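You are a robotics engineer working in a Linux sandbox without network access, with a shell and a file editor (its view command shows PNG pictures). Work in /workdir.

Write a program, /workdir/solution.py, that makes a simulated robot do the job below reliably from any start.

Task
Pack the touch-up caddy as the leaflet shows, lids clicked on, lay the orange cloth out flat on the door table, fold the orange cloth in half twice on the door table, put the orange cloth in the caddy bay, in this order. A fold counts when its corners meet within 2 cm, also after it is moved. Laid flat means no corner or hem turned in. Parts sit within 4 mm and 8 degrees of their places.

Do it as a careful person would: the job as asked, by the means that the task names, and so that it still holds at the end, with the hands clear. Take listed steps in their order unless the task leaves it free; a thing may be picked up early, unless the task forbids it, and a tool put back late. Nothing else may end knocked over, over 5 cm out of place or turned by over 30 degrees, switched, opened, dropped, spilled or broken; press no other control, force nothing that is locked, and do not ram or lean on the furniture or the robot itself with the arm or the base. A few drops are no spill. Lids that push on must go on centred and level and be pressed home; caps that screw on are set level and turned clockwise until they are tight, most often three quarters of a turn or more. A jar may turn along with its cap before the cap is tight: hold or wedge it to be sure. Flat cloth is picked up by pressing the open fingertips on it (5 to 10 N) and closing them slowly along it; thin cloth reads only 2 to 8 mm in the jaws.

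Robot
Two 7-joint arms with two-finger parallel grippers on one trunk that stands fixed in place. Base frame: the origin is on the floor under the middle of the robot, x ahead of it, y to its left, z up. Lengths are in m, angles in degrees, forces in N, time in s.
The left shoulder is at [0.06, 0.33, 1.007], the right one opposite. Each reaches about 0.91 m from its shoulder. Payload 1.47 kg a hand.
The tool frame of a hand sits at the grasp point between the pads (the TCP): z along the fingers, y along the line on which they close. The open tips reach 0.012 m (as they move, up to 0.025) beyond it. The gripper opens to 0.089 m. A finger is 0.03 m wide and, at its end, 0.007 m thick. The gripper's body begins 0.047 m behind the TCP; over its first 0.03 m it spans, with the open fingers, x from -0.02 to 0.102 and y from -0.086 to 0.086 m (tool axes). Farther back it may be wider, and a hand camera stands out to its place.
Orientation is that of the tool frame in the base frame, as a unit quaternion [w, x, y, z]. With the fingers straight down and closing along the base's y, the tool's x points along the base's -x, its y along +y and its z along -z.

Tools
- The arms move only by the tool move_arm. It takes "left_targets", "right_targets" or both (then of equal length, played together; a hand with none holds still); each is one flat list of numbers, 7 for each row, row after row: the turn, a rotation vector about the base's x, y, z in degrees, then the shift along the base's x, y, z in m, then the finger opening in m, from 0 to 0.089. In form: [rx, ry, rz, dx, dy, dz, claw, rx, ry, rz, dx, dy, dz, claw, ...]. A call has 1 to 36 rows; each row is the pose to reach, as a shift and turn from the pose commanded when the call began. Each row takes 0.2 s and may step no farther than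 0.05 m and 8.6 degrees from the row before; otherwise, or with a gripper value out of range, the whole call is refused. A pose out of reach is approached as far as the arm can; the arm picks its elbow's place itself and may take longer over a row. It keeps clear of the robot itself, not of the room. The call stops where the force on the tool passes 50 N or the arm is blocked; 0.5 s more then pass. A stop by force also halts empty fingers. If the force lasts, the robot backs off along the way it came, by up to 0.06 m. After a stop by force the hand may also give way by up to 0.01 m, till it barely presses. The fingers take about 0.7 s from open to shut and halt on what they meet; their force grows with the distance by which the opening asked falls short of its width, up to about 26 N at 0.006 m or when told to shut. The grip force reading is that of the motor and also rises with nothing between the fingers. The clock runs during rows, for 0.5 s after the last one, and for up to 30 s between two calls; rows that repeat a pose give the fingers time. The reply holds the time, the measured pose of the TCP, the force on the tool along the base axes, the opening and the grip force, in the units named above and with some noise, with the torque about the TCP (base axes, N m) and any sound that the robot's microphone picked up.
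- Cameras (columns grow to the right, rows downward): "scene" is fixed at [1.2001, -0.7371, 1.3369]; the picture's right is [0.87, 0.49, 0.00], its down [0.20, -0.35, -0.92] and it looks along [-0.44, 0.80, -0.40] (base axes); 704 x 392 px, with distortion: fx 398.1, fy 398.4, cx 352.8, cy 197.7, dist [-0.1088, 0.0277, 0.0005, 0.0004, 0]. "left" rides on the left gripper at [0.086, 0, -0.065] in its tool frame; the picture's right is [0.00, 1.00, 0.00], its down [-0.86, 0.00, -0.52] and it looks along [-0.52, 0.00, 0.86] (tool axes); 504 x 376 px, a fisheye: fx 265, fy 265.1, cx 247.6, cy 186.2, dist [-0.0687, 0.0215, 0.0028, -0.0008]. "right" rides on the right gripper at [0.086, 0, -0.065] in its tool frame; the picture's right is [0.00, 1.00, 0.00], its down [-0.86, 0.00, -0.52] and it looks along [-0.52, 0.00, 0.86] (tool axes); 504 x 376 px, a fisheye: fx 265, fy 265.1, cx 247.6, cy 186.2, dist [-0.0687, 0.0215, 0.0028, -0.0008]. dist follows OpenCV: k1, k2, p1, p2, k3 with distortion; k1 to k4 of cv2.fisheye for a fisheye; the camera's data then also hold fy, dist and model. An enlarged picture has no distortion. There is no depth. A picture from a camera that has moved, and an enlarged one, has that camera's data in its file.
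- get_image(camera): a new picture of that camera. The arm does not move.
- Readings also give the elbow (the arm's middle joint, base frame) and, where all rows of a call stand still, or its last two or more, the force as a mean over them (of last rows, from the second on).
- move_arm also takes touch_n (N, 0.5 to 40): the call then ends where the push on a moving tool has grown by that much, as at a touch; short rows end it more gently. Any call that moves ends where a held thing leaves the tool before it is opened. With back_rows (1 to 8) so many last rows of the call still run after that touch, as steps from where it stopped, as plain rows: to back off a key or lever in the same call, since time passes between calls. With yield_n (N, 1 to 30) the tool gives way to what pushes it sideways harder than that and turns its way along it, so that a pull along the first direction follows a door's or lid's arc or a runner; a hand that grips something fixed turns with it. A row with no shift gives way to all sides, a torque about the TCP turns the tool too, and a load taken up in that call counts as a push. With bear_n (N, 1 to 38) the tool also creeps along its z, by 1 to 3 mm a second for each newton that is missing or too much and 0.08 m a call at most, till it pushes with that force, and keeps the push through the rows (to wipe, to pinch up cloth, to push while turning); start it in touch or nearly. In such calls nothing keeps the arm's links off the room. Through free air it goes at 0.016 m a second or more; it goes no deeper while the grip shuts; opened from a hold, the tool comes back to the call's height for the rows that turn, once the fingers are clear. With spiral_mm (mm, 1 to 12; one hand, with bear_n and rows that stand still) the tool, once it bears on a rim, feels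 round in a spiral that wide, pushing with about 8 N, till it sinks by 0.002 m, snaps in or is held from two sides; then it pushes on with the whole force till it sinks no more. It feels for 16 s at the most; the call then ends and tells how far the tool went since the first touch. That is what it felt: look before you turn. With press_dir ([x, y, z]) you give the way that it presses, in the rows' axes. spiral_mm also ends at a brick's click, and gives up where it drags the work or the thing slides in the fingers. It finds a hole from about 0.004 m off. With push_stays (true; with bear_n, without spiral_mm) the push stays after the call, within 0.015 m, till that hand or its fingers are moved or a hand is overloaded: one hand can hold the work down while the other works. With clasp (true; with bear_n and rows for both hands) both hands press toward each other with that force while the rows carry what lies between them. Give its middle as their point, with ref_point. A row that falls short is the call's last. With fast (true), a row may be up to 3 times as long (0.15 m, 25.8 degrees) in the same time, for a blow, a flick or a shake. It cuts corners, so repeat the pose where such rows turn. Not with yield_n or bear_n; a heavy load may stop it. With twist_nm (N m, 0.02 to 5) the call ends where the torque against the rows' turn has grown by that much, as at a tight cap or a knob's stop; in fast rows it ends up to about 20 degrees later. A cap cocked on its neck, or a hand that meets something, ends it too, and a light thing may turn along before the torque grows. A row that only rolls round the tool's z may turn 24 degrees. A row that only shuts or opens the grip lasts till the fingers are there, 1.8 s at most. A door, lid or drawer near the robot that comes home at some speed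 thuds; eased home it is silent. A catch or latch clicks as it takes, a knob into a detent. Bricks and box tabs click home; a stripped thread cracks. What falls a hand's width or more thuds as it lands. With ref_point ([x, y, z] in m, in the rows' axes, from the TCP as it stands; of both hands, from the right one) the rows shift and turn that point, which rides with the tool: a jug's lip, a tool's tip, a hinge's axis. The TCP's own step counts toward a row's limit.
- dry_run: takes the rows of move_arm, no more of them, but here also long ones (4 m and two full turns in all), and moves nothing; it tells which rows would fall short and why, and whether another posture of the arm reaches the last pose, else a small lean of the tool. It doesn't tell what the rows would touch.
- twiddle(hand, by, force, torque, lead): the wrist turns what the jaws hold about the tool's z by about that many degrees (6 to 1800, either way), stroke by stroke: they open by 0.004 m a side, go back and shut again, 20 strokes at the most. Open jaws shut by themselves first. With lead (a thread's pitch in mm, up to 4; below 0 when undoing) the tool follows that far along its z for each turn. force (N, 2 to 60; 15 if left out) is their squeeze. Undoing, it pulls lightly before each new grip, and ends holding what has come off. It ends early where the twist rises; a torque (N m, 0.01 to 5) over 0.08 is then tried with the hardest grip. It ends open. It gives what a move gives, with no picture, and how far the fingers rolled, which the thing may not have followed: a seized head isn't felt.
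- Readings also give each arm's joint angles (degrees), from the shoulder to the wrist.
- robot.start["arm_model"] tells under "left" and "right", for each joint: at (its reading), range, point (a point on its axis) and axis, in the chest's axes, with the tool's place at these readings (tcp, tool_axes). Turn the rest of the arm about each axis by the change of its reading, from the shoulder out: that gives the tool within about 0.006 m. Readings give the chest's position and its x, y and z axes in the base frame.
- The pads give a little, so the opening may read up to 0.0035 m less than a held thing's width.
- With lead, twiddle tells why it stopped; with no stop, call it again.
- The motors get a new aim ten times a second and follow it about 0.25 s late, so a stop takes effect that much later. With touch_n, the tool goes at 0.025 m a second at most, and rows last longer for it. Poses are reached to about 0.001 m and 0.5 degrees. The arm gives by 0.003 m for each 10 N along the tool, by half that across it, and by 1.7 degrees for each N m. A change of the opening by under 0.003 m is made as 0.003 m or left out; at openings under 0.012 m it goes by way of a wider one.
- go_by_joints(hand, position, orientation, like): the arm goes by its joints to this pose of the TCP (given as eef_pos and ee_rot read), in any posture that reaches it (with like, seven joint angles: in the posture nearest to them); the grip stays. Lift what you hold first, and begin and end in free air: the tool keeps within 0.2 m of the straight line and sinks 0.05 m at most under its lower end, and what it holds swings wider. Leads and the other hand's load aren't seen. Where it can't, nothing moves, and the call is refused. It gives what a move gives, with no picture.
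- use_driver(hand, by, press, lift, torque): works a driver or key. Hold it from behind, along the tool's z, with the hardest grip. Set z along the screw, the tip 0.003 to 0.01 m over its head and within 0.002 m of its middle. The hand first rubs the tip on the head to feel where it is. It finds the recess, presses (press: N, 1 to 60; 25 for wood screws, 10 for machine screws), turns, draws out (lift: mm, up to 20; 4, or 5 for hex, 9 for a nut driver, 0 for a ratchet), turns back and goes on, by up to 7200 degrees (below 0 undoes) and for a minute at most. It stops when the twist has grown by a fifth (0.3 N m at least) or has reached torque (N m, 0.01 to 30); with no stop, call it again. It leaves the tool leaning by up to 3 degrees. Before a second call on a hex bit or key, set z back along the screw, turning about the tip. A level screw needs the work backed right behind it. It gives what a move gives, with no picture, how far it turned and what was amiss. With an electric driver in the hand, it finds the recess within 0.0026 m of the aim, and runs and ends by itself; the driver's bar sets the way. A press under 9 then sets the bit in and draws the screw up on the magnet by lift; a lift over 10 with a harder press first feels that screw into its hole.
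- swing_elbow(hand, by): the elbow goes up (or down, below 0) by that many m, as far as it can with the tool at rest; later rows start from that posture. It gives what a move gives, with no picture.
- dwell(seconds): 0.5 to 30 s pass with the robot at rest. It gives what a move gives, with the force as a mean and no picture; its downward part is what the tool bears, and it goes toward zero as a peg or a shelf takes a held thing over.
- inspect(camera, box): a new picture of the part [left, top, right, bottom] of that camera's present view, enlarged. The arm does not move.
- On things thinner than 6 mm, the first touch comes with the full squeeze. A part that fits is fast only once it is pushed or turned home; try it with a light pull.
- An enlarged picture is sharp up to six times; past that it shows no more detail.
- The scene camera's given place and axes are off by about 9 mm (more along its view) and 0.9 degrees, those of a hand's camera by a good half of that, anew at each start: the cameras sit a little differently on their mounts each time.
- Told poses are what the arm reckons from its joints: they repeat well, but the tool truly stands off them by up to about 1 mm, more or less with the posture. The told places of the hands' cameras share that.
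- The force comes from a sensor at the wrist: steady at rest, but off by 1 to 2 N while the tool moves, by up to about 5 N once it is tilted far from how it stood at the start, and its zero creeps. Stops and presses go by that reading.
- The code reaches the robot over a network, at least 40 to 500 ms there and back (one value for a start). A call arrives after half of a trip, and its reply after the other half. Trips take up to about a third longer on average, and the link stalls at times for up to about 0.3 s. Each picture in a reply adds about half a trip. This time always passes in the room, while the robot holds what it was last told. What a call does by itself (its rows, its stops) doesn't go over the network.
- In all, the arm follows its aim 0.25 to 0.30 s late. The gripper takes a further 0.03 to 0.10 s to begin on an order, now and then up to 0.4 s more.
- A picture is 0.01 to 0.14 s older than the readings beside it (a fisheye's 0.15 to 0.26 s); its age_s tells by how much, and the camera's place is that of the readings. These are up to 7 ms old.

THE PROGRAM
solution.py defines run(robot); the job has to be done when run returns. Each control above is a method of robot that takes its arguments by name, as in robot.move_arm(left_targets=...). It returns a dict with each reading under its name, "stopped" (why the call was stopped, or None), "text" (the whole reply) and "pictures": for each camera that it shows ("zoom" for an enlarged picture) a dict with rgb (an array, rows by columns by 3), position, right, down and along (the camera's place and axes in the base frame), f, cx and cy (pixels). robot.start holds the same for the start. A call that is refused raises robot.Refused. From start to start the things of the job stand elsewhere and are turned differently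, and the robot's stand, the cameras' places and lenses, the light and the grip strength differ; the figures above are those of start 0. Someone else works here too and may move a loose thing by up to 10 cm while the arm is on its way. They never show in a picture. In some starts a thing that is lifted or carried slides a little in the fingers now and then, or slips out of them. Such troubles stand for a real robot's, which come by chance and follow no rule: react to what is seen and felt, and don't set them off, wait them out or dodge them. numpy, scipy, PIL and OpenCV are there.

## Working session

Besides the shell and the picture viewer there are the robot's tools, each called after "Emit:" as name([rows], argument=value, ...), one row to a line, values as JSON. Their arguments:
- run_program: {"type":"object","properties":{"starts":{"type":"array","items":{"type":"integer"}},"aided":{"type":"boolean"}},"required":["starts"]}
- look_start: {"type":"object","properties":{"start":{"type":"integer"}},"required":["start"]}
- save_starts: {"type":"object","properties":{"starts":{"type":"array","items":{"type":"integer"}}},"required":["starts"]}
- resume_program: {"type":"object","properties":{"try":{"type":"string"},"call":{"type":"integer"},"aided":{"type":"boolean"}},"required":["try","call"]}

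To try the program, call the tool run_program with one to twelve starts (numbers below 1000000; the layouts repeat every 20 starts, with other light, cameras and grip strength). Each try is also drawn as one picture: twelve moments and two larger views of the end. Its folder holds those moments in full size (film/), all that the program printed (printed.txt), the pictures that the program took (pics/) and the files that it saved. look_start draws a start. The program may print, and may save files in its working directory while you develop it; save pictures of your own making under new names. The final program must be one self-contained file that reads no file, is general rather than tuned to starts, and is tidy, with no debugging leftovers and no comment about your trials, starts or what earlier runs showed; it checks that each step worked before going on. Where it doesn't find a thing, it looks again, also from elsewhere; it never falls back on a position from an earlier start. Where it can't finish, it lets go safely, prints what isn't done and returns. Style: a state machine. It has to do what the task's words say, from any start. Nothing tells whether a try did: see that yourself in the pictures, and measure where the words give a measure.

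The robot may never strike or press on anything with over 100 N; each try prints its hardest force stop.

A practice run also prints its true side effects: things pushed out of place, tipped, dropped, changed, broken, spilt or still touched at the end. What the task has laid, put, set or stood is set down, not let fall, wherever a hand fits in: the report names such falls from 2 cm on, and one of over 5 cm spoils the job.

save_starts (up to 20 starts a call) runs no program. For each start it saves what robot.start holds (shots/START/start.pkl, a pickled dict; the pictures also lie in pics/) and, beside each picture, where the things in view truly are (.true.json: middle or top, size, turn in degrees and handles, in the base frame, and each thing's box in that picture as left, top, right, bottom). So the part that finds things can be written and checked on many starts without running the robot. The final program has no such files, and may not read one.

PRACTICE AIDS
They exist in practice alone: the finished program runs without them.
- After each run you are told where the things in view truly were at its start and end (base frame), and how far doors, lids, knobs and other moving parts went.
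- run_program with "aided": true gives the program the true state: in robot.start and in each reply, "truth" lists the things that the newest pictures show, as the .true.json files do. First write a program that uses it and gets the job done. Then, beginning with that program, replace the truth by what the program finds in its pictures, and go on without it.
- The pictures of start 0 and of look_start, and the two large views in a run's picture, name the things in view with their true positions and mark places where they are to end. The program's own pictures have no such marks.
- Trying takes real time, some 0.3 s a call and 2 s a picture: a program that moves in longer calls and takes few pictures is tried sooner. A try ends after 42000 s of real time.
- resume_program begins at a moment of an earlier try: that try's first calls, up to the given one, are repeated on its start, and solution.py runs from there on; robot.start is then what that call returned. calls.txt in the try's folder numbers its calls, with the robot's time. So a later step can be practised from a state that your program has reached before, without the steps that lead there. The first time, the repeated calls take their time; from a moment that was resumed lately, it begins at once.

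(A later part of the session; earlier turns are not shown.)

Emit:
run_program(starts=[100,101,102,103,104,105,106,107,108,109,110,111], aided=true)

```text
start 100: the program ran to its end; ended at 208 s after 133 calls; force stops 0; side effects: none; picture: runs/032_start100/film.png
truly, at the start (base frame, m): white touch-up jar middle [0.47, 0.748, 0.906], turned 90.0 degrees; white wax stick middle [0.59, 0.68, 0.892], turned 90.0 degrees; sage touch-up jar middle [0.47, 0.612, 0.906], turned 90.0 degrees; sage wax stick middle [0.59, 0.748, 0.892], turned 90.0 degrees; walnut touch-up jar middle [0.47, 0.68, 0.906], turned 90.0 degrees; walnut wax stick middle [0.59, 0.612, 0.892], turned 90.0 degrees; stain marker middle [0.5, 0.646, 0.921], turned 90.0 degrees; jar lid middle [0.53, 0.612, 0.891], turned 90.0 degrees; jar lid middle [0.53, 0.68, 0.891], turned 90.0 degrees; jar lid middle [0.53, 0.748, 0.891], turned 90.0 degrees; orange cloth middle [0.712, 0.401, 0.9], its own corners [[0.725, 0.372, 0.881], [0.796, 0.436, 0.882], [0.734, 0.47, 0.916], [0.613, 0.295, 0.881]], 27% lying open; door table top [0.7, 0.5, 0.88], turned 90.0 degrees; caddy bay top [0.53, 0.68, 0.885], turned 90.0 degrees; leaflet middle [0.491, 0.071, 1.013], turned 90.0 degrees; teal t-shirt middle [0.556, -0.252, 0.918], its own corners (two of the hem, then the upper outer ends) [[0.637, -0.264, 0.882], [0.548, -0.279, 0.881], [0.537, -0.152, 0.881], [0.61, -0.327, 0.882]], the middle of its top edge [0.468, -0.192, 0.882], 16% lying open
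truly, at the end (base frame, m): white touch-up jar middle [0.47, 0.748, 0.906], turned 90.0 degrees; white wax stick middle [0.59, 0.677, 0.892], turned 90.0 degrees; sage touch-up jar middle [0.655, 0.68, 0.906], turned 100.0 degrees; sage wax stick middle [0.59, 0.748, 0.892], turned 90.0 degrees; walnut touch-up jar middle [0.47, 0.68, 0.906], turned 90.0 degrees; walnut wax stick middle [0.59, 0.599, 0.892], turned 96.0 degrees; stain marker middle [0.5, 0.646, 0.921], turned 90.0 degrees; jar lid middle [0.584, 0.642, 0.899], turned 36.0 degrees; jar lid middle [0.53, 0.68, 0.891], turned 90.0 degrees; jar lid middle [0.655, 0.68, 0.927], turned 61.0 degrees; orange cloth middle [0.712, 0.401, 0.9], its own corners [[0.725, 0.372, 0.881], [0.796, 0.436, 0.882], [0.734, 0.47, 0.916], [0.613, 0.295, 0.881]], 27% lying open; door table top [0.7, 0.5, 0.88], turned 90.0 degrees; caddy bay top [0.53, 0.68, 0.885], turned 90.0 degrees; touch-up caddy middle [0.57, 0.68, 0.892], turned 90.0 degrees; teal t-shirt middle [0.556, -0.252, 0.918], its own corners (two of the hem, then the upper outer ends) [[0.637, -0.264, 0.882], [0.548, -0.279, 0.881], [0.537, -0.152, 0.881], [0.61, -0.327, 0.882]], the middle of its top edge [0.468, -0.192, 0.882], 16% lying open; leaflet middle [0.491, 0.071, 1.013], turned 90.0 degrees

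start 101: the program ran to its end; ended at 225 s after 126 calls; force stops 0; side effects: none; picture: runs/032_start101/film.png
truly, at the start (base frame, m): white touch-up jar middle [0.47, 0.748, 0.906], turned 90.0 degrees; white wax stick middle [0.59, 0.68, 0.892], turned 90.0 degrees; sage touch-up jar middle [0.47, 0.612, 0.906], turned 90.0 degrees; sage wax stick middle [0.62, 0.719, 0.892], turned -92.0 degrees; walnut touch-up jar middle [0.47, 0.68, 0.906], turned 90.0 degrees; walnut wax stick middle [0.59, 0.612, 0.892], turned 90.0 degrees; stain marker middle [0.5, 0.646, 0.921], turned 90.0 degrees; jar lid middle [0.53, 0.612, 0.891], turned 90.0 degrees; jar lid middle [0.53, 0.68, 0.891], turned 90.0 degrees; jar lid middle [0.53, 0.748, 0.891], turned 90.0 degrees; orange cloth middle [0.627, 0.358, 0.899], its own corners [[0.664, 0.319, 0.881], [0.696, 0.412, 0.881], [0.625, 0.419, 0.924], [0.555, 0.289, 0.892]], 20% lying open; door table top [0.7, 0.5, 0.88], turned 90.0 degrees; caddy bay top [0.53, 0.68, 0.885], turned 90.0 degrees; leaflet middle [0.534, 0.081, 1.013], turned 87.0 degrees; teal t-shirt middle [0.556, -0.252, 0.918], its own corners (two of the hem, then the upper outer ends) [[0.637, -0.264, 0.882], [0.548, -0.279, 0.881], [0.537, -0.152, 0.881], [0.61, -0.327, 0.882]], the middle of its top edge [0.468, -0.192, 0.882], 16% lying open; touch-up caddy middle [0.57, 0.68, 0.892], turned 90.0 degrees
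truly, at the end (base frame, m): white touch-up jar middle [0.561, 0.645, 0.906], turned 98.0 degrees; white wax stick middle [0.608, 0.662, 0.892], turned 88.0 degrees; sage touch-up jar middle [0.485, 0.856, 0.902], turned -68.0 degrees; sage wax stick middle [0.62, 0.719, 0.892], turned -92.0 degrees; walnut touch-up jar middle [0.465, 0.735, 0.906], turned 88.0 degrees; walnut wax stick middle [0.59, 0.612, 0.892], turned 90.0 degrees; stain marker middle [0.5, 0.646, 0.921], turned 90.0 degrees; jar lid middle [0.528, 0.607, 0.891], turned 95.0 degrees; jar lid middle [0.519, 0.712, 0.891], turned 98.0 degrees; jar lid middle [0.53, 0.751, 0.891], turned 92.0 degrees; orange cloth middle [0.627, 0.358, 0.899], its own corners [[0.664, 0.319, 0.881], [0.696, 0.412, 0.881], [0.625, 0.419, 0.924], [0.555, 0.289, 0.892]], 20% lying open; door table top [0.7, 0.5, 0.88], turned 90.0 degrees; caddy bay top [0.53, 0.68, 0.885], turned 90.0 degrees; touch-up caddy middle [0.57, 0.68, 0.892], turned 90.0 degrees; teal t-shirt middle [0.556, -0.252, 0.918], its own corners (two of the hem, then the upper outer ends) [[0.637, -0.264, 0.882], [0.548, -0.279, 0.881], [0.537, -0.152, 0.881], [0.61, -0.327, 0.882]], the middle of its top edge [0.468, -0.192, 0.882], 16% lying open

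start 102: the program ran to its end; ended at 187 s after 127 calls; force stops 0; side effects: none; picture: runs/032_start102/film.png
truly, at the start (base frame, m): white touch-up jar middle [0.47, 0.698, 0.906], turned 90.0 degrees; white wax stick middle [0.59, 0.63, 0.892], turned 90.0 degrees; sage touch-up jar middle [0.47, 0.562, 0.906], turned 90.0 degrees; sage wax stick middle [0.603, 0.72, 0.892], turned 160.0 degrees; walnut touch-up jar middle [0.47, 0.63, 0.906], turned 90.0 degrees; walnut wax stick middle [0.59, 0.562, 0.892], turned 90.0 degrees; stain marker middle [0.5, 0.596, 0.921], turned 90.0 degrees; jar lid middle [0.53, 0.562, 0.891], turned 90.0 degrees; jar lid middle [0.53, 0.63, 0.891], turned 90.0 degrees; jar lid middle [0.53, 0.698, 0.891], turned 90.0 degrees; orange cloth middle [0.69, 0.305, 0.901], its own corners [[0.71, 0.288, 0.881], [0.776, 0.337, 0.884], [0.715, 0.38, 0.911], [0.619, 0.217, 0.892]], 26% lying open; door table top [0.7, 0.45, 0.88], turned 90.0 degrees; caddy bay top [0.531, 0.63, 0.885], turned 90.0 degrees; leaflet middle [0.51, 0.027, 1.013], turned 86.0 degrees; touch-up caddy middle [0.57, 0.63, 0.892], turned 90.0 degrees; teal t-shirt middle [0.556, -0.302, 0.918], its own corners (two of the hem, then the upper outer ends) [[0.637, -0.314, 0.882], [0.548, -0.329, 0.881], [0.537, -0.202, 0.881], [0.61, -0.378, 0.882]], the middle of its top edge [0.468, -0.242, 0.882], 16% lying open
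truly, at the end (base frame, m): white touch-up jar middle [0.47, 0.698, 0.906], turned 90.0 degrees; white wax stick middle [0.699, 0.56, 0.905], turned 90.0 degrees; sage touch-up jar middle [0.47, 0.562, 0.906], turned 90.0 degrees; sage wax stick middle [0.7, 0.631, 0.905], turned -90.0 degrees; walnut touch-up jar middle [0.47, 0.63, 0.906], turned 90.0 degrees; walnut wax stick middle [0.7, 0.7, 0.905], turned 90.0 degrees; stain marker middle [0.5, 0.596, 0.921], turned 90.0 degrees; jar lid middle [0.53, 0.562, 0.891], turned 90.0 degrees; jar lid middle [0.53, 0.63, 0.891], turned 90.0 degrees; jar lid middle [0.53, 0.698, 0.891], turned 90.0 degrees; orange cloth middle [0.69, 0.305, 0.901], its own corners [[0.71, 0.288, 0.881], [0.776, 0.337, 0.884], [0.715, 0.38, 0.911], [0.619, 0.217, 0.892]], 26% lying open; door table top [0.7, 0.45, 0.88], turned 90.0 degrees; caddy bay top [0.53, 0.63, 0.885], turned 90.0 degrees; touch-up caddy middle [0.57, 0.63, 0.892], turned 90.0 degrees; teal t-shirt middle [0.556, -0.302, 0.918], its own corners (two of the hem, then the upper outer ends) [[0.637, -0.314, 0.882], [0.548, -0.329, 0.881], [0.537, -0.202, 0.881], [0.61, -0.378, 0.882]], the middle of its top edge [0.468, -0.242, 0.882], 16% lying open; leaflet middle [0.51, 0.027, 1.013], turned 86.0 degrees

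start 103: the program ran to its end; ended at 188 s after 123 calls; force stops 0; side effects: none; picture: runs/032_start103/film.png
truly, at the start (base frame, m): white touch-up jar middle [0.47, 0.748, 0.906], turned 90.0 degrees; white wax stick middle [0.59, 0.68, 0.892], turned 90.0 degrees; sage touch-up jar middle [0.47, 0.612, 0.906], turned 90.0 degrees; sage wax stick middle [0.59, 0.748, 0.892], turned 90.0 degrees; walnut touch-up jar middle [0.47, 0.68, 0.906], turned 90.0 degrees; walnut wax stick middle [0.59, 0.612, 0.892], turned 90.0 degrees; stain marker middle [0.5, 0.646, 0.921], turned 90.0 degrees; jar lid middle [0.53, 0.612, 0.891], turned 90.0 degrees; jar lid middle [0.53, 0.68, 0.891], turned 90.0 degrees; jar lid middle [0.53, 0.748, 0.891], turned 90.0 degrees; orange cloth middle [0.733, 0.427, 0.899], its own corners [[0.759, 0.375, 0.881], [0.823, 0.454, 0.882], [0.754, 0.511, 0.887], [0.638, 0.309, 0.881]], 32% lying open; door table top [0.7, 0.5, 0.88], turned 90.0 degrees; caddy bay top [0.531, 0.68, 0.885], turned 90.0 degrees; leaflet middle [0.47, 0.07, 1.013], turned 90.0 degrees; touch-up caddy middle [0.57, 0.68, 0.892], turned 90.0 degrees
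truly, at the end (base frame, m): white touch-up jar middle [0.47, 0.748, 0.906], turned 90.0 degrees; white wax stick middle [0.7, 0.61, 0.905], turned 90.0 degrees; sage touch-up jar middle [0.47, 0.612, 0.906], turned 90.0 degrees; sage wax stick middle [0.59, 0.734, 0.892], turned 90.0 degrees; walnut touch-up jar middle [0.47, 0.68, 0.906], turned 90.0 degrees; walnut wax stick middle [0.59, 0.612, 0.892], turned 90.0 degrees; stain marker middle [0.656, 0.716, 0.921], turned 103.0 degrees; jar lid middle [0.53, 0.612, 0.891], turned 90.0 degrees; jar lid middle [0.53, 0.68, 0.891], turned 90.0 degrees; jar lid middle [0.53, 0.748, 0.891], turned 90.0 degrees; orange cloth middle [0.733, 0.427, 0.899], its own corners [[0.759, 0.375, 0.881], [0.823, 0.454, 0.882], [0.754, 0.511, 0.887], [0.638, 0.309, 0.881]], 32% lying open; door table top [0.7, 0.5, 0.88], turned 90.0 degrees; caddy bay top [0.531, 0.68, 0.885], turned 90.0 degrees; touch-up caddy middle [0.57, 0.68, 0.892], turned 90.0 degrees; teal t-shirt middle [0.556, -0.252, 0.918], its own corners (two of the hem, then the upper outer ends) [[0.637, -0.264, 0.882], [0.548, -0.279, 0.881], [0.537, -0.152, 0.881], [0.61, -0.328, 0.882]], the middle of its top edge [0.468, -0.192, 0.882], 16% lying open; leaflet middle [0.47, 0.07, 1.013], turned 90.0 degrees

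start 104: the program ran to its end; ended at 239 s after 160 calls; force stops 0; side effects: none; picture: runs/032_start104/film.png
truly, at the start (base frame, m): white touch-up jar middle [0.47, 0.748, 0.906], turned 90.0 degrees; white wax stick middle [0.59, 0.68, 0.892], turned 90.0 degrees; sage touch-up jar middle [0.47, 0.612, 0.906], turned 90.0 degrees; sage wax stick middle [0.613, 0.806, 0.887], turned -2.0 degrees; walnut touch-up jar middle [0.47, 0.68, 0.906], turned 90.0 degrees; walnut wax stick middle [0.59, 0.612, 0.892], turned 90.0 degrees; stain marker middle [0.5, 0.646, 0.921], turned 90.0 degrees; jar lid middle [0.53, 0.612, 0.891], turned 90.0 degrees; jar lid middle [0.53, 0.68, 0.891], turned 90.0 degrees; jar lid middle [0.53, 0.748, 0.891], turned 90.0 degrees; orange cloth middle [0.735, 0.378, 0.9], its own corners [[0.754, 0.342, 0.881], [0.822, 0.417, 0.881], [0.772, 0.451, 0.926], [0.63, 0.272, 0.881]], 28% lying open; door table top [0.7, 0.5, 0.88], turned 90.0 degrees; caddy bay top [0.53, 0.68, 0.885], turned 90.0 degrees; leaflet middle [0.508, 0.084, 1.013], turned 92.0 degrees; teal t-shirt middle [0.556, -0.252, 0.918], its own corners (two of the hem, then the upper outer ends) [[0.637, -0.264, 0.882], [0.548, -0.279, 0.881], [0.537, -0.152, 0.881], [0.61, -0.327, 0.882]], the middle of its top edge [0.468, -0.192, 0.882], 16% lying open; touch-up caddy middle [0.57, 0.68, 0.892], turned 90.0 degrees
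truly, at the end (base frame, m): white touch-up jar middle [0.47, 0.748, 0.906], turned 90.0 degrees; white wax stick middle [0.68, 0.614, 0.911], turned 79.0 degrees; sage touch-up jar middle [0.47, 0.612, 0.906], turned 90.0 degrees; sage wax stick middle [0.683, 0.691, 0.911], turned -86.0 degrees; walnut touch-up jar middle [0.47, 0.68, 0.906], turned 90.0 degrees; walnut wax stick middle [0.7, 0.751, 0.905], turned 90.0 degrees; stain marker middle [0.5, 0.646, 0.921], turned 90.0 degrees; jar lid middle [0.53, 0.612, 0.891], turned 90.0 degrees; jar lid middle [0.53, 0.68, 0.891], turned 90.0 degrees; jar lid middle [0.53, 0.748, 0.891], turned 90.0 degrees; orange cloth middle [0.735, 0.378, 0.9], its own corners [[0.754, 0.342, 0.881], [0.822, 0.417, 0.881], [0.772, 0.451, 0.926], [0.63, 0.272, 0.881]], 28% lying open; door table top [0.7, 0.5, 0.88], turned 90.0 degrees; caddy bay top [0.53, 0.68, 0.885], turned 90.0 degrees; touch-up caddy middle [0.57, 0.68, 0.892], turned 90.0 degrees; teal t-shirt middle [0.556, -0.252, 0.918], its own corners (two of the hem, then the upper outer ends) [[0.637, -0.264, 0.882], [0.548, -0.279, 0.881], [0.537, -0.152, 0.881], [0.61, -0.327, 0.882]], the middle of its top edge [0.468, -0.192, 0.882], 16% lying open; leaflet middle [0.499, 0.087, 1.013], turned 94.0 degrees

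start 105: the program ran to its end; ended at 215 s after 132 calls; force stops 0; side effects: none; picture: runs/032_start105/film.png
truly, at the start (base frame, m): white touch-up jar middle [0.47, 0.748, 0.906], turned 90.0 degrees; white wax stick middle [0.59, 0.68, 0.892], turned 90.0 degrees; sage touch-up jar middle [0.47, 0.612, 0.906], turned 90.0 degrees; sage wax stick middle [0.648, 0.807, 0.887], turned 5.0 degrees; walnut touch-up jar middle [0.47, 0.68, 0.906], turned 90.0 degrees; walnut wax stick middle [0.59, 0.612, 0.892], turned 90.0 degrees; stain marker middle [0.5, 0.646, 0.921], turned 90.0 degrees; jar lid middle [0.53, 0.612, 0.891], turned 90.0 degrees; jar lid middle [0.53, 0.68, 0.891], turned 90.0 degrees; jar lid middle [0.53, 0.748, 0.891], turned 90.0 degrees; orange cloth middle [0.67, 0.346, 0.903], its own corners [[0.698, 0.319, 0.881], [0.75, 0.395, 0.888], [0.689, 0.402, 0.91], [0.567, 0.249, 0.912]], 27% lying open; door table top [0.7, 0.5, 0.88], turned 90.0 degrees; caddy bay top [0.53, 0.68, 0.885], turned 90.0 degrees; leaflet middle [0.492, 0.083, 1.013], turned 92.0 degrees; touch-up caddy middle [0.57, 0.68, 0.892], turned 90.0 degrees; teal t-shirt middle [0.556, -0.252, 0.918], its own corners (two of the hem, then the upper outer ends) [[0.637, -0.264, 0.882], [0.548, -0.279, 0.881], [0.537, -0.152, 0.881], [0.61, -0.327, 0.882]], the middle of its top edge [0.468, -0.192, 0.882], 16% lying open
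truly, at the end (base frame, m): white touch-up jar middle [0.47, 0.748, 0.906], turned 90.0 degrees; white wax stick middle [0.699, 0.61, 0.905], turned 89.0 degrees; sage touch-up jar middle [0.47, 0.612, 0.906], turned 90.0 degrees; sage wax stick middle [0.704, 0.684, 0.911], turned -80.0 degrees; walnut touch-up jar middle [0.47, 0.68, 0.906], turned 90.0 degrees; walnut wax stick middle [0.59, 0.612, 0.892], turned 90.0 degrees; stain marker middle [0.654, 0.716, 0.921], turned 96.0 degrees; jar lid middle [0.53, 0.612, 0.891], turned 90.0 degrees; jar lid middle [0.53, 0.68, 0.891], turned 90.0 degrees; jar lid middle [0.53, 0.748, 0.891], turned 90.0 degrees; orange cloth middle [0.67, 0.346, 0.903], its own corners [[0.698, 0.319, 0.881], [0.75, 0.395, 0.888], [0.689, 0.402, 0.91], [0.567, 0.249, 0.912]], 27% lying open; door table top [0.7, 0.5, 0.88], turned 90.0 degrees; caddy bay top [0.53, 0.68, 0.885], turned 90.0 degrees; touch-up caddy middle [0.57, 0.68, 0.892], turned 90.0 degrees; teal t-shirt middle [0.556, -0.252, 0.918], its own corners (two of the hem, then the upper outer ends) [[0.637, -0.264, 0.882], [0.548, -0.279, 0.881], [0.537, -0.152, 0.881], [0.61, -0.327, 0.882]], the middle of its top edge [0.468, -0.192, 0.882], 16% lying open; leaflet middle [0.492, 0.083, 1.013], turned 92.0 degrees

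start 106: the program ran to its end; ended at 329 s after 174 calls; force stops 0; side effects: none; picture: runs/032_start106/film.png
truly, at the start (base frame, m): white touch-up jar middle [0.47, 0.748, 0.906], turned 90.0 degrees; white wax stick middle [0.59, 0.68, 0.892], turned 90.0 degrees; sage touch-up jar middle [0.47, 0.612, 0.906], turned 90.0 degrees; sage wax stick middle [0.596, 0.738, 0.892], turned 16.0 degrees; walnut touch-up jar middle [0.47, 0.68, 0.906], turned 90.0 degrees; walnut wax stick middle [0.59, 0.612, 0.892], turned 90.0 degrees; stain marker middle [0.5, 0.646, 0.921], turned 90.0 degrees; jar lid middle [0.53, 0.612, 0.891], turned 90.0 degrees; jar lid middle [0.53, 0.68, 0.891], turned 90.0 degrees; jar lid middle [0.53, 0.748, 0.891], turned 90.0 degrees; orange cloth middle [0.634, 0.336, 0.903], its own corners [[0.667, 0.314, 0.881], [0.719, 0.392, 0.886], [0.654, 0.388, 0.92], [0.568, 0.206, 0.922]], 23% lying open; door table top [0.7, 0.5, 0.88], turned 90.0 degrees; caddy bay top [0.531, 0.68, 0.885], turned 90.0 degrees; leaflet middle [0.498, 0.08, 1.013], turned 93.0 degrees; teal t-shirt middle [0.556, -0.252, 0.918], its own corners (two of the hem, then the upper outer ends) [[0.637, -0.264, 0.882], [0.548, -0.279, 0.881], [0.537, -0.152, 0.881], [0.61, -0.328, 0.882]], the middle of its top edge [0.468, -0.192, 0.882], 16% lying open; touch-up caddy middle [0.57, 0.68, 0.892], turned 90.0 degrees
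truly, at the end (base frame, m): white touch-up jar middle [0.539, 0.652, 0.911], turned 63.0 degrees; white wax stick middle [0.59, 0.68, 0.892], turned 90.0 degrees; sage touch-up jar middle [0.5, 0.59, 0.906], turned 103.0 degrees; sage wax stick middle [0.596, 0.738, 0.892], turned 16.0 degrees; walnut touch-up jar middle [0.467, 0.675, 0.906], turned -81.0 degrees; walnut wax stick middle [0.59, 0.612, 0.892], turned 90.0 degrees; stain marker middle [0.5, 0.646, 0.921], turned 90.0 degrees; jar lid middle [0.535, 0.597, 0.891], turned 55.0 degrees; jar lid middle [0.563, 0.621, 0.891], turned 121.0 degrees; jar lid middle [0.53, 0.748, 0.891], turned 90.0 degrees; orange cloth middle [0.634, 0.336, 0.903], its own corners [[0.667, 0.314, 0.881], [0.719, 0.392, 0.886], [0.654, 0.388, 0.92], [0.568, 0.206, 0.922]], 23% lying open; door table top [0.7, 0.5, 0.88], turned 90.0 degrees; caddy bay top [0.531, 0.68, 0.885], turned 90.0 degrees; touch-up caddy middle [0.57, 0.68, 0.892], turned 90.0 degrees; teal t-shirt middle [0.556, -0.252, 0.918], its own corners (two of the hem, then the upper outer ends) [[0.637, -0.264, 0.882], [0.548, -0.279, 0.881], [0.537, -0.152, 0.881], [0.61, -0.328, 0.882]], the middle of its top edge [0.468, -0.192, 0.882], 16% lying open; leaflet middle [0.498, 0.08, 1.013], turned 93.0 degrees

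start 107: the program ran to its end; ended at 181 s after 122 calls; force stops 0; side effects: none; picture: runs/032_start107/film.png
truly, at the start (base frame, m): white touch-up jar middle [0.47, 0.748, 0.906], turned 90.0 degrees; white wax stick middle [0.59, 0.68, 0.892], turned 90.0 degrees; sage touch-up jar middle [0.47, 0.612, 0.906], turned 90.0 degrees; sage wax stick middle [0.59, 0.748, 0.892], turned 90.0 degrees; walnut touch-up jar middle [0.47, 0.68, 0.906], turned 90.0 degrees; walnut wax stick middle [0.59, 0.612, 0.892], turned 90.0 degrees; stain marker middle [0.5, 0.646, 0.921], turned 90.0 degrees; jar lid middle [0.53, 0.612, 0.891], turned 90.0 degrees; jar lid middle [0.53, 0.68, 0.891], turned 90.0 degrees; jar lid middle [0.53, 0.748, 0.891], turned 90.0 degrees; orange cloth middle [0.669, 0.398, 0.899], its own corners [[0.693, 0.358, 0.881], [0.752, 0.44, 0.881], [0.693, 0.476, 0.904], [0.582, 0.29, 0.913]], 29% lying open; door table top [0.7, 0.5, 0.88], turned 90.0 degrees; caddy bay top [0.53, 0.68, 0.885], turned 90.0 degrees; leaflet middle [0.487, 0.085, 1.013], turned 88.0 degrees; teal t-shirt middle [0.556, -0.252, 0.918], its own corners (two of the hem, then the upper outer ends) [[0.637, -0.264, 0.882], [0.548, -0.279, 0.881], [0.537, -0.152, 0.881], [0.61, -0.327, 0.882]], the middle of its top edge [0.468, -0.192, 0.882], 16% lying open
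truly, at the end (base frame, m): white touch-up jar middle [0.47, 0.748, 0.906], turned 90.0 degrees; white wax stick middle [0.685, 0.612, 0.911], turned 82.0 degrees; sage touch-up jar middle [0.47, 0.612, 0.906], turned 90.0 degrees; sage wax stick middle [0.59, 0.696, 0.892], turned 90.0 degrees; walnut touch-up jar middle [0.47, 0.68, 0.906], turned 90.0 degrees; walnut wax stick middle [0.59, 0.612, 0.892], turned 90.0 degrees; stain marker middle [0.5, 0.646, 0.921], turned 90.0 degrees; jar lid middle [0.53, 0.612, 0.891], turned 90.0 degrees; jar lid middle [0.53, 0.68, 0.891], turned 90.0 degrees; jar lid middle [0.53, 0.748, 0.891], turned 90.0 degrees; orange cloth middle [0.669, 0.398, 0.899], its own corners [[0.693, 0.358, 0.881], [0.752, 0.44, 0.881], [0.693, 0.476, 0.904], [0.582, 0.29, 0.913]], 29% lying open; door table top [0.7, 0.5, 0.88], turned 90.0 degrees; caddy bay top [0.53, 0.68, 0.885], turned 90.0 degrees; touch-up caddy middle [0.57, 0.68, 0.892], turned 90.0 degrees; teal t-shirt middle [0.556, -0.252, 0.918], its own corners (two of the hem, then the upper outer ends) [[0.637, -0.264, 0.882], [0.548, -0.279, 0.881], [0.537, -0.152, 0.881], [0.61, -0.327, 0.882]], the middle of its top edge [0.468, -0.192, 0.882], 16% lying open; leaflet middle [0.487, 0.085, 1.013], turned 88.0 degrees

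start 108: the program ran to its end; ended at 256 s after 146 calls; force stops 0; side effects: none; picture: runs/032_start108/film.png
truly, at the start (base frame, m): white touch-up jar middle [0.47, 0.748, 0.906], turned 90.0 degrees; white wax stick middle [0.59, 0.68, 0.892], turned 90.0 degrees; sage touch-up jar middle [0.47, 0.612, 0.906], turned 90.0 degrees; sage wax stick middle [0.602, 0.749, 0.892], turned -152.0 degrees; walnut touch-up jar middle [0.47, 0.68, 0.906], turned 90.0 degrees; walnut wax stick middle [0.59, 0.612, 0.892], turned 90.0 degrees; stain marker middle [0.5, 0.646, 0.921], turned 90.0 degrees; jar lid middle [0.53, 0.612, 0.891], turned 90.0 degrees; jar lid middle [0.53, 0.68, 0.891], turned 90.0 degrees; jar lid middle [0.53, 0.748, 0.891], turned 90.0 degrees; orange cloth middle [0.641, 0.341, 0.902], its own corners [[0.662, 0.318, 0.881], [0.718, 0.388, 0.882], [0.66, 0.405, 0.929], [0.576, 0.234, 0.9]], 24% lying open; door table top [0.7, 0.5, 0.88], turned 90.0 degrees; caddy bay top [0.531, 0.68, 0.885], turned 90.0 degrees; leaflet middle [0.488, 0.073, 1.013], turned 90.0 degrees; teal t-shirt middle [0.556, -0.252, 0.918], its own corners (two of the hem, then the upper outer ends) [[0.637, -0.264, 0.882], [0.548, -0.279, 0.881], [0.537, -0.152, 0.881], [0.61, -0.328, 0.882]], the middle of its top edge [0.468, -0.192, 0.882], 16% lying open
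truly, at the end (base frame, m): white touch-up jar middle [0.47, 0.748, 0.906], turned 90.0 degrees; white wax stick middle [0.7, 0.611, 0.905], turned 90.0 degrees; sage touch-up jar middle [0.47, 0.612, 0.906], turned 90.0 degrees; sage wax stick middle [0.7, 0.679, 0.905], turned -90.0 degrees; walnut touch-up jar middle [0.47, 0.68, 0.906], turned 90.0 degrees; walnut wax stick middle [0.599, 0.725, 0.892], turned 87.0 degrees; stain marker middle [0.5, 0.646, 0.921], turned 90.0 degrees; jar lid middle [0.53, 0.612, 0.891], turned 90.0 degrees; jar lid middle [0.53, 0.68, 0.891], turned 90.0 degrees; jar lid middle [0.53, 0.748, 0.891], turned 90.0 degrees; orange cloth middle [0.641, 0.341, 0.902], its own corners [[0.662, 0.318, 0.881], [0.718, 0.388, 0.882], [0.66, 0.405, 0.929], [0.576, 0.234, 0.9]], 24% lying open; door table top [0.7, 0.5, 0.88], turned 90.0 degrees; caddy bay top [0.531, 0.68, 0.885], turned 90.0 degrees; touch-up caddy middle [0.57, 0.68, 0.892], turned 90.0 degrees; teal t-shirt middle [0.556, -0.252, 0.918], its own corners (two of the hem, then the upper outer ends) [[0.637, -0.264, 0.882], [0.548, -0.279, 0.881], [0.537, -0.152, 0.881], [0.61, -0.328, 0.882]], the middle of its top edge [0.468, -0.192, 0.882], 16% lying open; leaflet middle [0.488, 0.073, 1.013], turned 90.0 degrees

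start 109: the program ran to its end; ended at 203 s after 128 calls; force stops 0; side effects: none; picture: runs/032_start109/film.png
truly, at the start (base frame, m): white touch-up jar middle [0.47, 0.648, 0.906], turned 90.0 degrees; white wax stick middle [0.59, 0.58, 0.892], turned 90.0 degrees; sage touch-up jar middle [0.47, 0.512, 0.906], turned 90.0 degrees; sage wax stick middle [0.59, 0.648, 0.892], turned 90.0 degrees; walnut touch-up jar middle [0.47, 0.58, 0.906], turned 90.0 degrees; walnut wax stick middle [0.59, 0.512, 0.892], turned 90.0 degrees; stain marker middle [0.5, 0.546, 0.921], turned 90.0 degrees; jar lid middle [0.53, 0.512, 0.891], turned 90.0 degrees; jar lid middle [0.53, 0.58, 0.891], turned 90.0 degrees; jar lid middle [0.53, 0.648, 0.891], turned 90.0 degrees; orange cloth middle [0.695, 0.285, 0.899], its own corners [[0.718, 0.25, 0.881], [0.773, 0.33, 0.889], [0.709, 0.373, 0.901], [0.618, 0.168, 0.908]], 32% lying open; door table top [0.7, 0.4, 0.88], turned 90.0 degrees; caddy bay top [0.531, 0.58, 0.885], turned 90.0 degrees; leaflet middle [0.537, -0.016, 1.013], turned 92.0 degrees
truly, at the end (base frame, m): white touch-up jar middle [0.47, 0.648, 0.906], turned 90.0 degrees; white wax stick middle [0.7, 0.511, 0.905], turned -90.0 degrees; sage touch-up jar middle [0.47, 0.512, 0.906], turned 90.0 degrees; sage wax stick middle [0.701, 0.58, 0.905], turned 90.0 degrees; walnut touch-up jar middle [0.47, 0.58, 0.906], turned 90.0 degrees; walnut wax stick middle [0.59, 0.512, 0.892], turned 90.0 degrees; stain marker middle [0.656, 0.615, 0.921], turned 97.0 degrees; jar lid middle [0.53, 0.512, 0.891], turned 90.0 degrees; jar lid middle [0.53, 0.58, 0.891], turned 90.0 degrees; jar lid middle [0.53, 0.648,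 0.891], turned 90.0 degrees; orange cloth middle [0.695, 0.285, 0.899], its own corners [[0.718, 0.25, 0.881], [0.773, 0.33, 0.889], [0.709, 0.373, 0.901], [0.618, 0.168, 0.908]], 32% lying open; door table top [0.7, 0.4, 0.88], turned 90.0 degrees; caddy bay top [0.531, 0.58, 0.885], turned 90.0 degrees; touch-up caddy middle [0.57, 0.58, 0.892], turned 90.0 degrees; teal t-shirt middle [0.556, -0.352, 0.918], its own corners (two of the hem, then the upper outer ends) [[0.637, -0.364, 0.882], [0.548, -0.379, 0.881], [0.537, -0.252, 0.881], [0.61, -0.428, 0.882]], the middle of its top edge [0.468, -0.292, 0.882], 16% lying open; leaflet middle [0.537, -0.016, 1.013], turned 92.0 degrees

start 110: the program ran to its end; ended at 237 s after 148 calls; force stops 0; side effects: none; picture: runs/032_start110/film.png
truly, at the start (base frame, m): white touch-up jar middle [0.47, 0.748, 0.906], turned 90.0 degrees; white wax stick middle [0.59, 0.68, 0.892], turned 90.0 degrees; sage touch-up jar middle [0.47, 0.612, 0.906], turned 90.0 degrees; sage wax stick middle [0.614, 0.751, 0.892], turned 78.0 degrees; walnut touch-up jar middle [0.47, 0.68, 0.906], turned 90.0 degrees; walnut wax stick middle [0.59, 0.612, 0.892], turned 90.0 degrees; stain marker middle [0.5, 0.646, 0.921], turned 90.0 degrees; jar lid middle [0.53, 0.612, 0.891], turned 90.0 degrees; jar lid middle [0.53, 0.68, 0.891], turned 90.0 degrees; jar lid middle [0.53, 0.748, 0.891], turned 90.0 degrees; orange cloth middle [0.749, 0.396, 0.901], its own corners [[0.771, 0.347, 0.881], [0.839, 0.422, 0.883], [0.782, 0.465, 0.916], [0.658, 0.288, 0.881]], 28% lying open; door table top [0.7, 0.5, 0.88], turned 90.0 degrees; caddy bay top [0.53, 0.68, 0.885], turned 90.0 degrees; leaflet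 middle [0.485, 0.072, 1.013], turned 89.0 degrees; teal t-shirt middle [0.556, -0.252, 0.918], its own corners (two of the hem, then the upper outer ends) [[0.637, -0.264, 0.882], [0.548, -0.279, 0.881], [0.537, -0.152, 0.881], [0.61, -0.327, 0.882]], the middle of its top edge [0.468, -0.192, 0.882], 16% lying open; touch-up caddy middle [0.57, 0.68, 0.892], turned 90.0 degrees
truly, at the end (base frame, m): white touch-up jar middle [0.556, 0.641, 0.903], turned 68.0 degrees; white wax stick middle [0.599, 0.684, 0.892], turned 100.0 degrees; sage touch-up jar middle [0.5, 0.857, 0.902], turned -106.0 degrees; sage wax stick middle [0.613, 0.751, 0.892], turned 78.0 degrees; walnut touch-up jar middle [0.619, 0.749, 0.924], turned 103.0 degrees; walnut wax stick middle [0.594, 0.611, 0.892], turned 82.0 degrees; stain marker middle [0.5, 0.646, 0.921], turned 90.0 degrees; jar lid middle [0.505, 0.592, 0.891], turned 83.0 degrees; jar lid middle [0.504, 0.714, 0.891], turned 128.0 degrees; jar lid middle [0.53, 0.748, 0.891], turned 90.0 degrees; orange cloth middle [0.749, 0.396, 0.901], its own corners [[0.771, 0.347, 0.881], [0.839, 0.422, 0.883], [0.782, 0.465, 0.916], [0.658, 0.288, 0.881]], 28% lying open; door table top [0.7, 0.5, 0.88], turned 90.0 degrees; caddy bay top [0.53, 0.68, 0.885], turned 90.0 degrees; touch-up caddy middle [0.57, 0.68, 0.892], turned 90.0 degrees; teal t-shirt middle [0.556, -0.252, 0.918], its own corners (two of the hem, then the upper outer ends) [[0.637, -0.264, 0.882], [0.548, -0.279, 0.881], [0.537, -0.152, 0.881], [0.61, -0.327, 0.882]], the middle of its top edge [0.468, -0.192, 0.882], 16% lying open; leaflet middle [0.485, 0.072, 1.013], turned 89.0 degrees

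start 111: the program ran to its end; ended at 221 s after 142 calls; force stops 0; side effects: none; picture: runs/032_start111/film.png
truly, at the start (base frame, m): white touch-up jar middle [0.47, 0.648, 0.906], turned 90.0 degrees; white wax stick middle [0.59, 0.58, 0.892], turned 90.0 degrees; sage touch-up jar middle [0.47, 0.512, 0.906], turned 90.0 degrees; sage wax stick middle [0.62, 0.718, 0.887], turned 151.0 degrees; walnut touch-up jar middle [0.47, 0.58, 0.906], turned 90.0 degrees; walnut wax stick middle [0.59, 0.512, 0.892], turned 90.0 degrees; stain marker middle [0.5, 0.546, 0.921], turned 90.0 degrees; jar lid middle [0.53, 0.512, 0.891], turned 90.0 degrees; jar lid middle [0.53, 0.58, 0.891], turned 90.0 degrees; jar lid middle [0.53, 0.648, 0.891], turned 90.0 degrees; orange cloth middle [0.691, 0.31, 0.901], its own corners [[0.721, 0.27, 0.881], [0.77, 0.352, 0.881], [0.7, 0.385, 0.92], [0.613, 0.186, 0.88]], 31% lying open; door table top [0.7, 0.4, 0.88], turned 90.0 degrees; caddy bay top [0.53, 0.58, 0.885], turned 90.0 degrees; leaflet middle [0.538, -0.017, 1.013], turned 83.0 degrees; touch-up caddy middle [0.57, 0.58, 0.892], turned 90.0 degrees
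truly, at the end (base frame, m): white touch-up jar middle [0.47, 0.648, 0.906], turned 90.0 degrees; white wax stick middle [0.699, 0.51, 0.905], turned 90.0 degrees; sage touch-up jar middle [0.47, 0.512, 0.906], turned 90.0 degrees; sage wax stick middle [0.699, 0.581, 0.905], turned -90.0 degrees; walnut touch-up jar middle [0.47, 0.58, 0.906], turned 90.0 degrees; walnut wax stick middle [0.618, 0.652, 0.892], turned 88.0 degrees; stain marker middle [0.654, 0.616, 0.921], turned 97.0 degrees; jar lid middle [0.53, 0.512, 0.891], turned 90.0 degrees; jar lid middle [0.53, 0.58, 0.891], turned 90.0 degrees; jar lid middle [0.53, 0.648, 0.891], turned 90.0 degrees; orange cloth middle [0.691, 0.31, 0.901], its own corners [[0.721, 0.27, 0.881], [0.77, 0.352, 0.881], [0.7, 0.385, 0.92], [0.613, 0.186, 0.88]], 31% lying open; door table top [0.7, 0.4, 0.88], turned 90.0 degrees; caddy bay top [0.53, 0.58, 0.885], turned 90.0 degrees; touch-up caddy middle [0.57, 0.58, 0.892], turned 90.0 degrees; teal t-shirt middle [0.556, -0.352, 0.918], its own corners (two of the hem, then the upper outer ends) [[0.637, -0.364, 0.882], [0.548, -0.379, 0.881], [0.537, -0.252, 0.881], [0.61, -0.427, 0.882]], the middle of its top edge [0.468, -0.292, 0.882], 16% lying open; leaflet middle [0.538, -0.017, 1.013], turned 83.0 degrees
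```

```bash
cd /workdir; grep -l ERROR runs/032_*/log.txt; for s in 100 101 106 110; do echo "##### $s"; grep -v '^   rack\|^rack\|^> \|^drops\|   peck\|    find' runs/032_start$s/log.txt | cut -c1-210; done
```

```text
##### 100
loose [('l', 'bl', [0.529, 0.749]), ('l', 'bl', [0.529, 0.613]), ('l', 'bl', [0.529, 0.681]), ('j', 'wh', [0.473, 0.747]), ('j', 'sa', [0.469, 0.613]), ('j', 'wa', [0.469, 0.681]), ('m', 'wa', [0.501, 0.647]), 
== jar sage 30.9
   at [ 0.469  0.613 -0.032] room 0.0091 0 3 0.0 0 ([0.47, 0.612, 0.906], 90.0, 0)
   held False 0.0347 [ 0.152 -0.031  0.164] [0.3 0.1 0.1]
   DROP at row 19 of 20
loose 9 doubt [('jar', 'sage', None)]
   EXAMINED jar sage [0.658 0.681 0.911] [ 0.725 -0.032  0.688] stray ([0.657, 0.68, 0.913], 98.0, 51)
== STRAY jar sage 58.8 [-2.515  6.   ] 0.035 0.047 44.514536949211845
   held False 0.0345 [ 0.513 -0.021  0.364] [ 0.7  0.  -0.1]
   set down (array([0.596, 0.856, 0.919]), array([ 0.   , 44.515]), array([0.042, 0.251, 4.372])) True
loose 9 doubt [('jar', 'sage', array([0.606, 0.853, 0.   ]))]
   EXAMINED jar sage [0.606 0.856 0.902] [0. 0. 1.] loose ([0.607, 0.856, 0.902], 101.0, 0)
== jar sage 86.9
   at [0.609 0.856 0.024] room 0.0174 0 18 0.0 15 ([0.607, 0.856, 0.902], 101.0, 0)
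   held False 0.0347 [-0.405 -0.515 -3.496] [ 0.1  0.6 -0.1]
   seated [-2.206 -0.241] 0.14268165235630192
== lid black 105.9
   at [ 0.53   0.613 -0.   ] room 0.0079 0 9 0.0 90 ([0.53, 0.612, 0.891], 90.0, 0)
   held False 0.0368 [-0.142  0.14  -0.424] [0.5 0.2 1.8]
   DROP at row 7 of 13
loose 7 doubt [('lid', 'black', array([0.583, 0.668, 0.   ])), ('stick', 'white', array([ 0.591,  0.692, 12.   ]))]
   EXAMINED lid black [0.583 0.668 0.891] [0. 0. 1.] loose ([0.582, 0.666, 0.901], 60.0, 37)
== lid black 153.2
   at [ 0.581  0.668 -0.453] room 0.0063 0 3 0.0 -45 ([0.582, 0.666, 0.901], 60.0, 37)
   held stopped in row 4 (left hand): the force on the tool changed by as much as was asked; the commanded pose now lies on the row's line, as far along as the tool got 0.0504 [ 0.823  0.818 12.275] [-0.2 -0.2 
loose 7 doubt [('lid', 'black', array([0.584, 0.668, 0.   ])), ('stick', 'white', array([ 0.592,  0.69 , 12.   ]))]
   EXAMINED lid black [0.584 0.667 0.891] [0. 0. 1.] loose ([0.582, 0.666, 0.9], 59.0, 35)
   EXAMINED stick white [0.591 0.682 0.892] [-0.005 -1.     0.   ] loose ([0.591, 0.681, 0.892], 90.0, 0)
== lid black 184.3
   at [ 0.53   0.749 -0.   ] room 0.0037 0 6 0.0 45 ([0.53, 0.748, 0.891], 90.0, 0)
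   held False 0.0368 [-0.606  0.033  0.341] [0.4 0.6 1.4]
   thumb 24 4.0 [-0.013  0.511  1.519] [-3.2 -1.2 23.2] ['heard: snap']
  !move 205.6 {'left': array([ -0.,   0., -22.])} []
   seated [-0.177 -2.467] 0.14851676129083557
PACK CAP
UNDONE ['packing the white jar', 'packing the walnut jar', 'packing the white stick', 'packing the sage stick', 'packing the walnut stick', 'packing the black lid', 'packing the black lid', 'packing the walnut 
##### 101
loose [('l', 'bl', [0.529, 0.748]), ('l', 'bl', [0.531, 0.612]), ('l', 'bl', [0.529, 0.68]), ('j', 'wh', [0.473, 0.746]), ('j', 'sa', [0.471, 0.612]), ('j', 'wa', [0.471, 0.68]), ('m', 'wa', [0.501, 0.646]), ('
== jar sage 35.3
   at [0.471 0.612 0.077] room 0.0073 0 3 0.0 0 ([0.47, 0.612, 0.906], 90.0, 0)
   held False 0.0348 [-0.116  0.026  0.564] [-0.1  0.2  0. ]
   DROP at row 13 of 20
loose 8 doubt [('lid', 'black', array([0.517, 0.709, 0.   ])), ('jar', 'sage', None)]
   EXAMINED lid black [0.518 0.712 0.891] [0. 0. 1.] loose ([0.517, 0.711, 0.891], 96.0, 0)
   EXAMINED jar sage [0.538 0.657 0.902] [-0.969 -0.243 -0.04 ] stray ([0.538, 0.656, 0.903], 104.0, 90)
== STRAY jar sage 72.9 [194.098  -6.   ] 0.035 0.04700000000000005 72.0
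   held False 0.0348 [ 0.077 -0.523  0.335] [0.2 0.  0.1]
   set down (array([0.469, 0.856, 0.912]), array([ 0., 72.]), array([ 0.032, -0.216, -0.592])) True
  elbow left [-112.3, 12.5, 76.5, 82.2, 3.3, 74.9, -38.7]
  -> [-44.6, 4.5, -1.7, 81.1, 18.4, 77.4, -47.5]
loose 9 doubt [('jar', 'sage', array([0.484, 0.855, 0.   ]))]
   EXAMINED jar sage [0.485 0.856 0.902] [0. 0. 1.] loose ([0.485, 0.856, 0.902], -68.0, 0)
== jar walnut 114.1
   at [ 0.469  0.681 -0.011] room 0.0087 0 12 0.0 0 ([0.47, 0.68, 0.906], 90.0, 0)
   held False 0.0348 [-0.426  0.296 -1.426] [-0.1  0.2 -0.1]
   DROP at row 6 of 15
loose 9 doubt [('jar', 'walnut', None)]
== jar white 140.2
   at [0.47  0.749 0.947] room 0.0098 0 0 0.0 0 ([0.47, 0.748, 0.906], 90.0, 0)
   held False 0.0348 [-0.46   0.401 -0.136] [ 0.1  0.2 -0.2]
   DROP at row 10 of 18
loose 7 doubt [('jar', 'white', array([0.561, 0.647, 0.   ])), ('jar', 'walnut', None), ('stick', 'white', array([0.609, 0.663, 0.   ]))]
   EXAMINED jar white [0.561 0.647 0.906] [0. 0. 1.] loose ([0.561, 0.645, 0.906], 98.0, 0)
   EXAMINED jar walnut [0.582 0.731 0.902] [ 0.999 -0.03   0.032] stray ([0.581, 0.731, 0.903], 87.0, 90)
   EXAMINED stick white [0.609 0.663 0.892] [0.038 0.999 0.   ] loose ([0.608, 0.662, 0.892], 88.0, 0)
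== STRAY jar walnut 187.6 [-1.738 -6.   ] 0.035 0.04700000000000002 72.0
   held False 0.0348 [ 0.784  0.417 -0.404] [ 0.2  0.3 -0.1]
   set down (array([0.45 , 0.735, 0.916]), array([ 0., 72.]), array([ 0.124, -0.093,  0.117])) True
loose 9 doubt [('jar', 'walnut', array([0.465, 0.734, 0.   ]))]
PACK CAP
UNDONE ['packing the white jar', 'packing the sage jar', 'packing the walnut jar', 'packing the white stick', 'packing the sage stick', 'packing the walnut stick', 'packing the black lid', 'packing the black li
##### 106
loose [('l', 'bl', [0.529, 0.748]), ('l', 'bl', [0.529, 0.612]), ('l', 'bl', [0.529, 0.68]), ('j', 'wh', [0.473, 0.746]), ('j', 'sa', [0.471, 0.612]), ('j', 'wa', [0.471, 0.68]), ('m', 'wa', [0.501, 0.648]), ('
== jar sage 38.6
   at [ 0.471  0.613 -0.055] room 0.0060 0 3 0.0 15 ([0.47, 0.612, 0.906], 90.0, 0)
   held False 0.0344 [-0.228 -0.289 -0.836] [-0.1  0.   0.2]
   DROP at row 7 of 18
  !move 51.0 {'left': array([-31., -41.,   5.])} ['row 7 (left hand): the held thing left the tool; the commanded pose is now the measured one']
loose 9 doubt [('jar', 'sage', array([0.501, 0.59 , 0.   ]))]
== jar walnut 78.0
   at [0.471 0.68  0.04 ] room 0.0070 0 12 0.0 0 ([0.47, 0.68, 0.906], 90.0, 0)
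   held False 0.0348 [ 0.278 -0.174  0.574] [-0.2  0.1  0.1]
   DROP at row 9 of 19
loose 7 doubt [('lid', 'black', array([0.547, 0.654, 0.   ])), ('jar', 'sage', array([0.501, 0.59 , 0.   ])), ('jar', 'walnut', None)]
   EXAMINED lid black [0.548 0.654 0.891] [0. 0. 1.] loose ([0.547, 0.654, 0.891], 107.0, 0)
   EXAMINED jar walnut [0.49  0.699 0.901] [-0.384 -0.923 -0.009] stray ([0.489, 0.699, 0.903], 156.0, 90)
== STRAY jar walnut 140.8 [-112.572  -12.   ] 0.035 0.04700000000000001 70.50049156311184
   held False 0.0348 [ 0.121  0.646 -0.398] [-0.1 -0.2  0.3]
   set down (array([0.451, 0.675, 0.915]), array([ 0. , 70.5]), array([ 0.281, -0.378, -1.173])) True
loose 8 doubt [('jar', 'sage', array([0.501, 0.59 , 0.   ])), ('jar', 'walnut', array([0.467, 0.674, 0.   ]))]
== jar white 209.4
   at [0.471 0.748 0.009] room 0.0098 0 0 0.0 0 ([0.47, 0.748, 0.906], 90.0, 0)
   held False 0.0348 [ 0.336 -0.064 -1.036] [-0.2  0.1  0.2]
   DROP at row 8 of 18
loose 5 doubt [('lid', 'black', array([0.535, 0.598, 0.   ])), ('lid', 'black', array([0.563, 0.622, 0.   ])), ('jar', 'white', array([0.537, 0.658, 0.   ])), ('jar', 'sage', array([0.501, 0.59 , 0.   ])), ('ja
   EXAMINED lid black [0.538 0.599 0.891] [0. 0. 1.] loose ([0.535, 0.597, 0.891], 55.0, 0)
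   EXAMINED lid black [0.562 0.621 0.891] [0. 0. 1.] loose ([0.563, 0.621, 0.891], 121.0, 0)
PACK CAP
UNDONE ['packing the white jar', 'packing the sage jar', 'packing the walnut jar', 'packing the white stick', 'packing the sage stick', 'packing the walnut stick', 'packing the black lid', 'packing the black li
##### 110
loose [('l', 'bl', [0.531, 0.747]), ('l', 'bl', [0.531, 0.613]), ('l', 'bl', [0.531, 0.679]), ('j', 'wh', [0.473, 0.745]), ('j', 'sa', [0.471, 0.611]), ('j', 'wa', [0.471, 0.679]), ('m', 'wa', [0.501, 0.647]), 
== jar sage 31.8
   at [ 0.471  0.611 -0.011] room 0.0073 0 3 0.0 0 ([0.47, 0.612, 0.906], 90.0, 0)
   held False 0.035 [ 0.634 -0.645  0.264] [0.3 0.2 0. ]
   DROP at row 14 of 20
loose 8 doubt [('lid', 'black', array([0.506, 0.713, 0.   ])), ('jar', 'sage', None)]
   EXAMINED lid black [0.505 0.713 0.891] [0. 0. 1.] loose ([0.504, 0.714, 0.891], 128.0, 0)
   EXAMINED jar sage [0.542 0.671 0.901] [-1.     0.    -0.027] stray ([0.541, 0.672, 0.903], 89.0, 90)
== STRAY jar sage 65.2 [179.971 -12.   ] 0.035 0.04700000000000002 71.52275315026094
   held False 0.035 [-0.201 -0.703 -0.478] [ 0.1 -0.1 -0.1]
  !move 81.3 {'left': array([ 22., -26.,  20.])} ['row 29 (left hand): the held thing left the tool; the commanded pose is now the measured one']
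   CARRY stopped in row 29 (left hand): the held thing left the tool; 0.0262
   set down (array([0.462, 0.854, 0.911]), array([ 0.   , 71.523]), array([ 27.352, -33.628,  38.708])) False
loose 8 doubt [('jar', 'sage', None), ('stick', 'white', array([ 0.6  ,  0.682, 12.   ]))]
   EXAMINED jar sage [0.527 0.837 0.897] [0.737 0.674 0.055] stray ([0.526, 0.838, 0.898], -48.0, 90)
   EXAMINED stick white [0.601 0.682 0.892] [ 0.183 -0.983  0.   ] loose ([0.599, 0.684, 0.892], 100.0, 0)
== STRAY jar sage 105.0 [42.459  0.   ] 0.035 0.047 72.0
   held False 0.035 [0.937 0.077 1.121] [0.  0.2 0.1]
   set down (array([0.489, 0.86 , 0.909]), array([-15.,  72.]), array([0.42 , 0.254, 0.542])) True
  elbow left [-67.3, 4.0, 22.8, 82.5, 16.2, 76.2, -46.4]
  -> [-67.4, 4.0, 22.8, 82.5, 16.3, 76.2, -46.5]
loose 9 doubt [('jar', 'sage', array([0.501, 0.854, 0.   ]))]
   EXAMINED jar sage [0.501 0.856 0.902] [0. 0. 1.] loose ([0.5, 0.857, 0.902], -106.0, 0)
== jar walnut 134.6
   at [ 0.469  0.679 -0.021] room 0.0086 0 12 0.0 0 ([0.469, 0.68, 0.906], 90.0, 0)
   held False 0.035 [-0.806 -0.412 -1.626] [ 0.1 -0.4  0.1]
   DROP at row 13 of 15
loose 8 doubt [('jar', 'walnut', array([0.619, 0.75 , 0.   ])), ('stick', 'sage', None)]
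== jar white 176.0
   at [0.472 0.747 0.019] room 0.0096 0 0 0.0 0 ([0.47, 0.748, 0.906], 90.0, 0)
   held False 0.035 [-0.531 -0.269 -0.236] [-0.1 -0.5  1.9]
   DROP at row 12 of 19
loose 6 doubt [('lid', 'black', array([0.506, 0.591, 0.   ])), ('jar', 'white', array([0.552, 0.645, 0.   ])), ('jar', 'walnut', array([0.62 , 0.751, 0.   ])), ('stick', 'sage', None)]
   EXAMINED lid black [0.506 0.591 0.891] [0. 0. 1.] loose ([0.505, 0.592, 0.891], 83.0, 0)
   EXAMINED jar white [0.558 0.64  0.902] [ 0.915 -0.395  0.086] stray ([0.556, 0.641, 0.903], 68.0, 90)
PACK CAP
UNDONE ['packing the white jar', 'packing the sage jar', 'packing the walnut jar', 'packing the white stick', 'packing the sage stick', 'packing the walnut stick', 'packing the black lid', 'packing the black li
```

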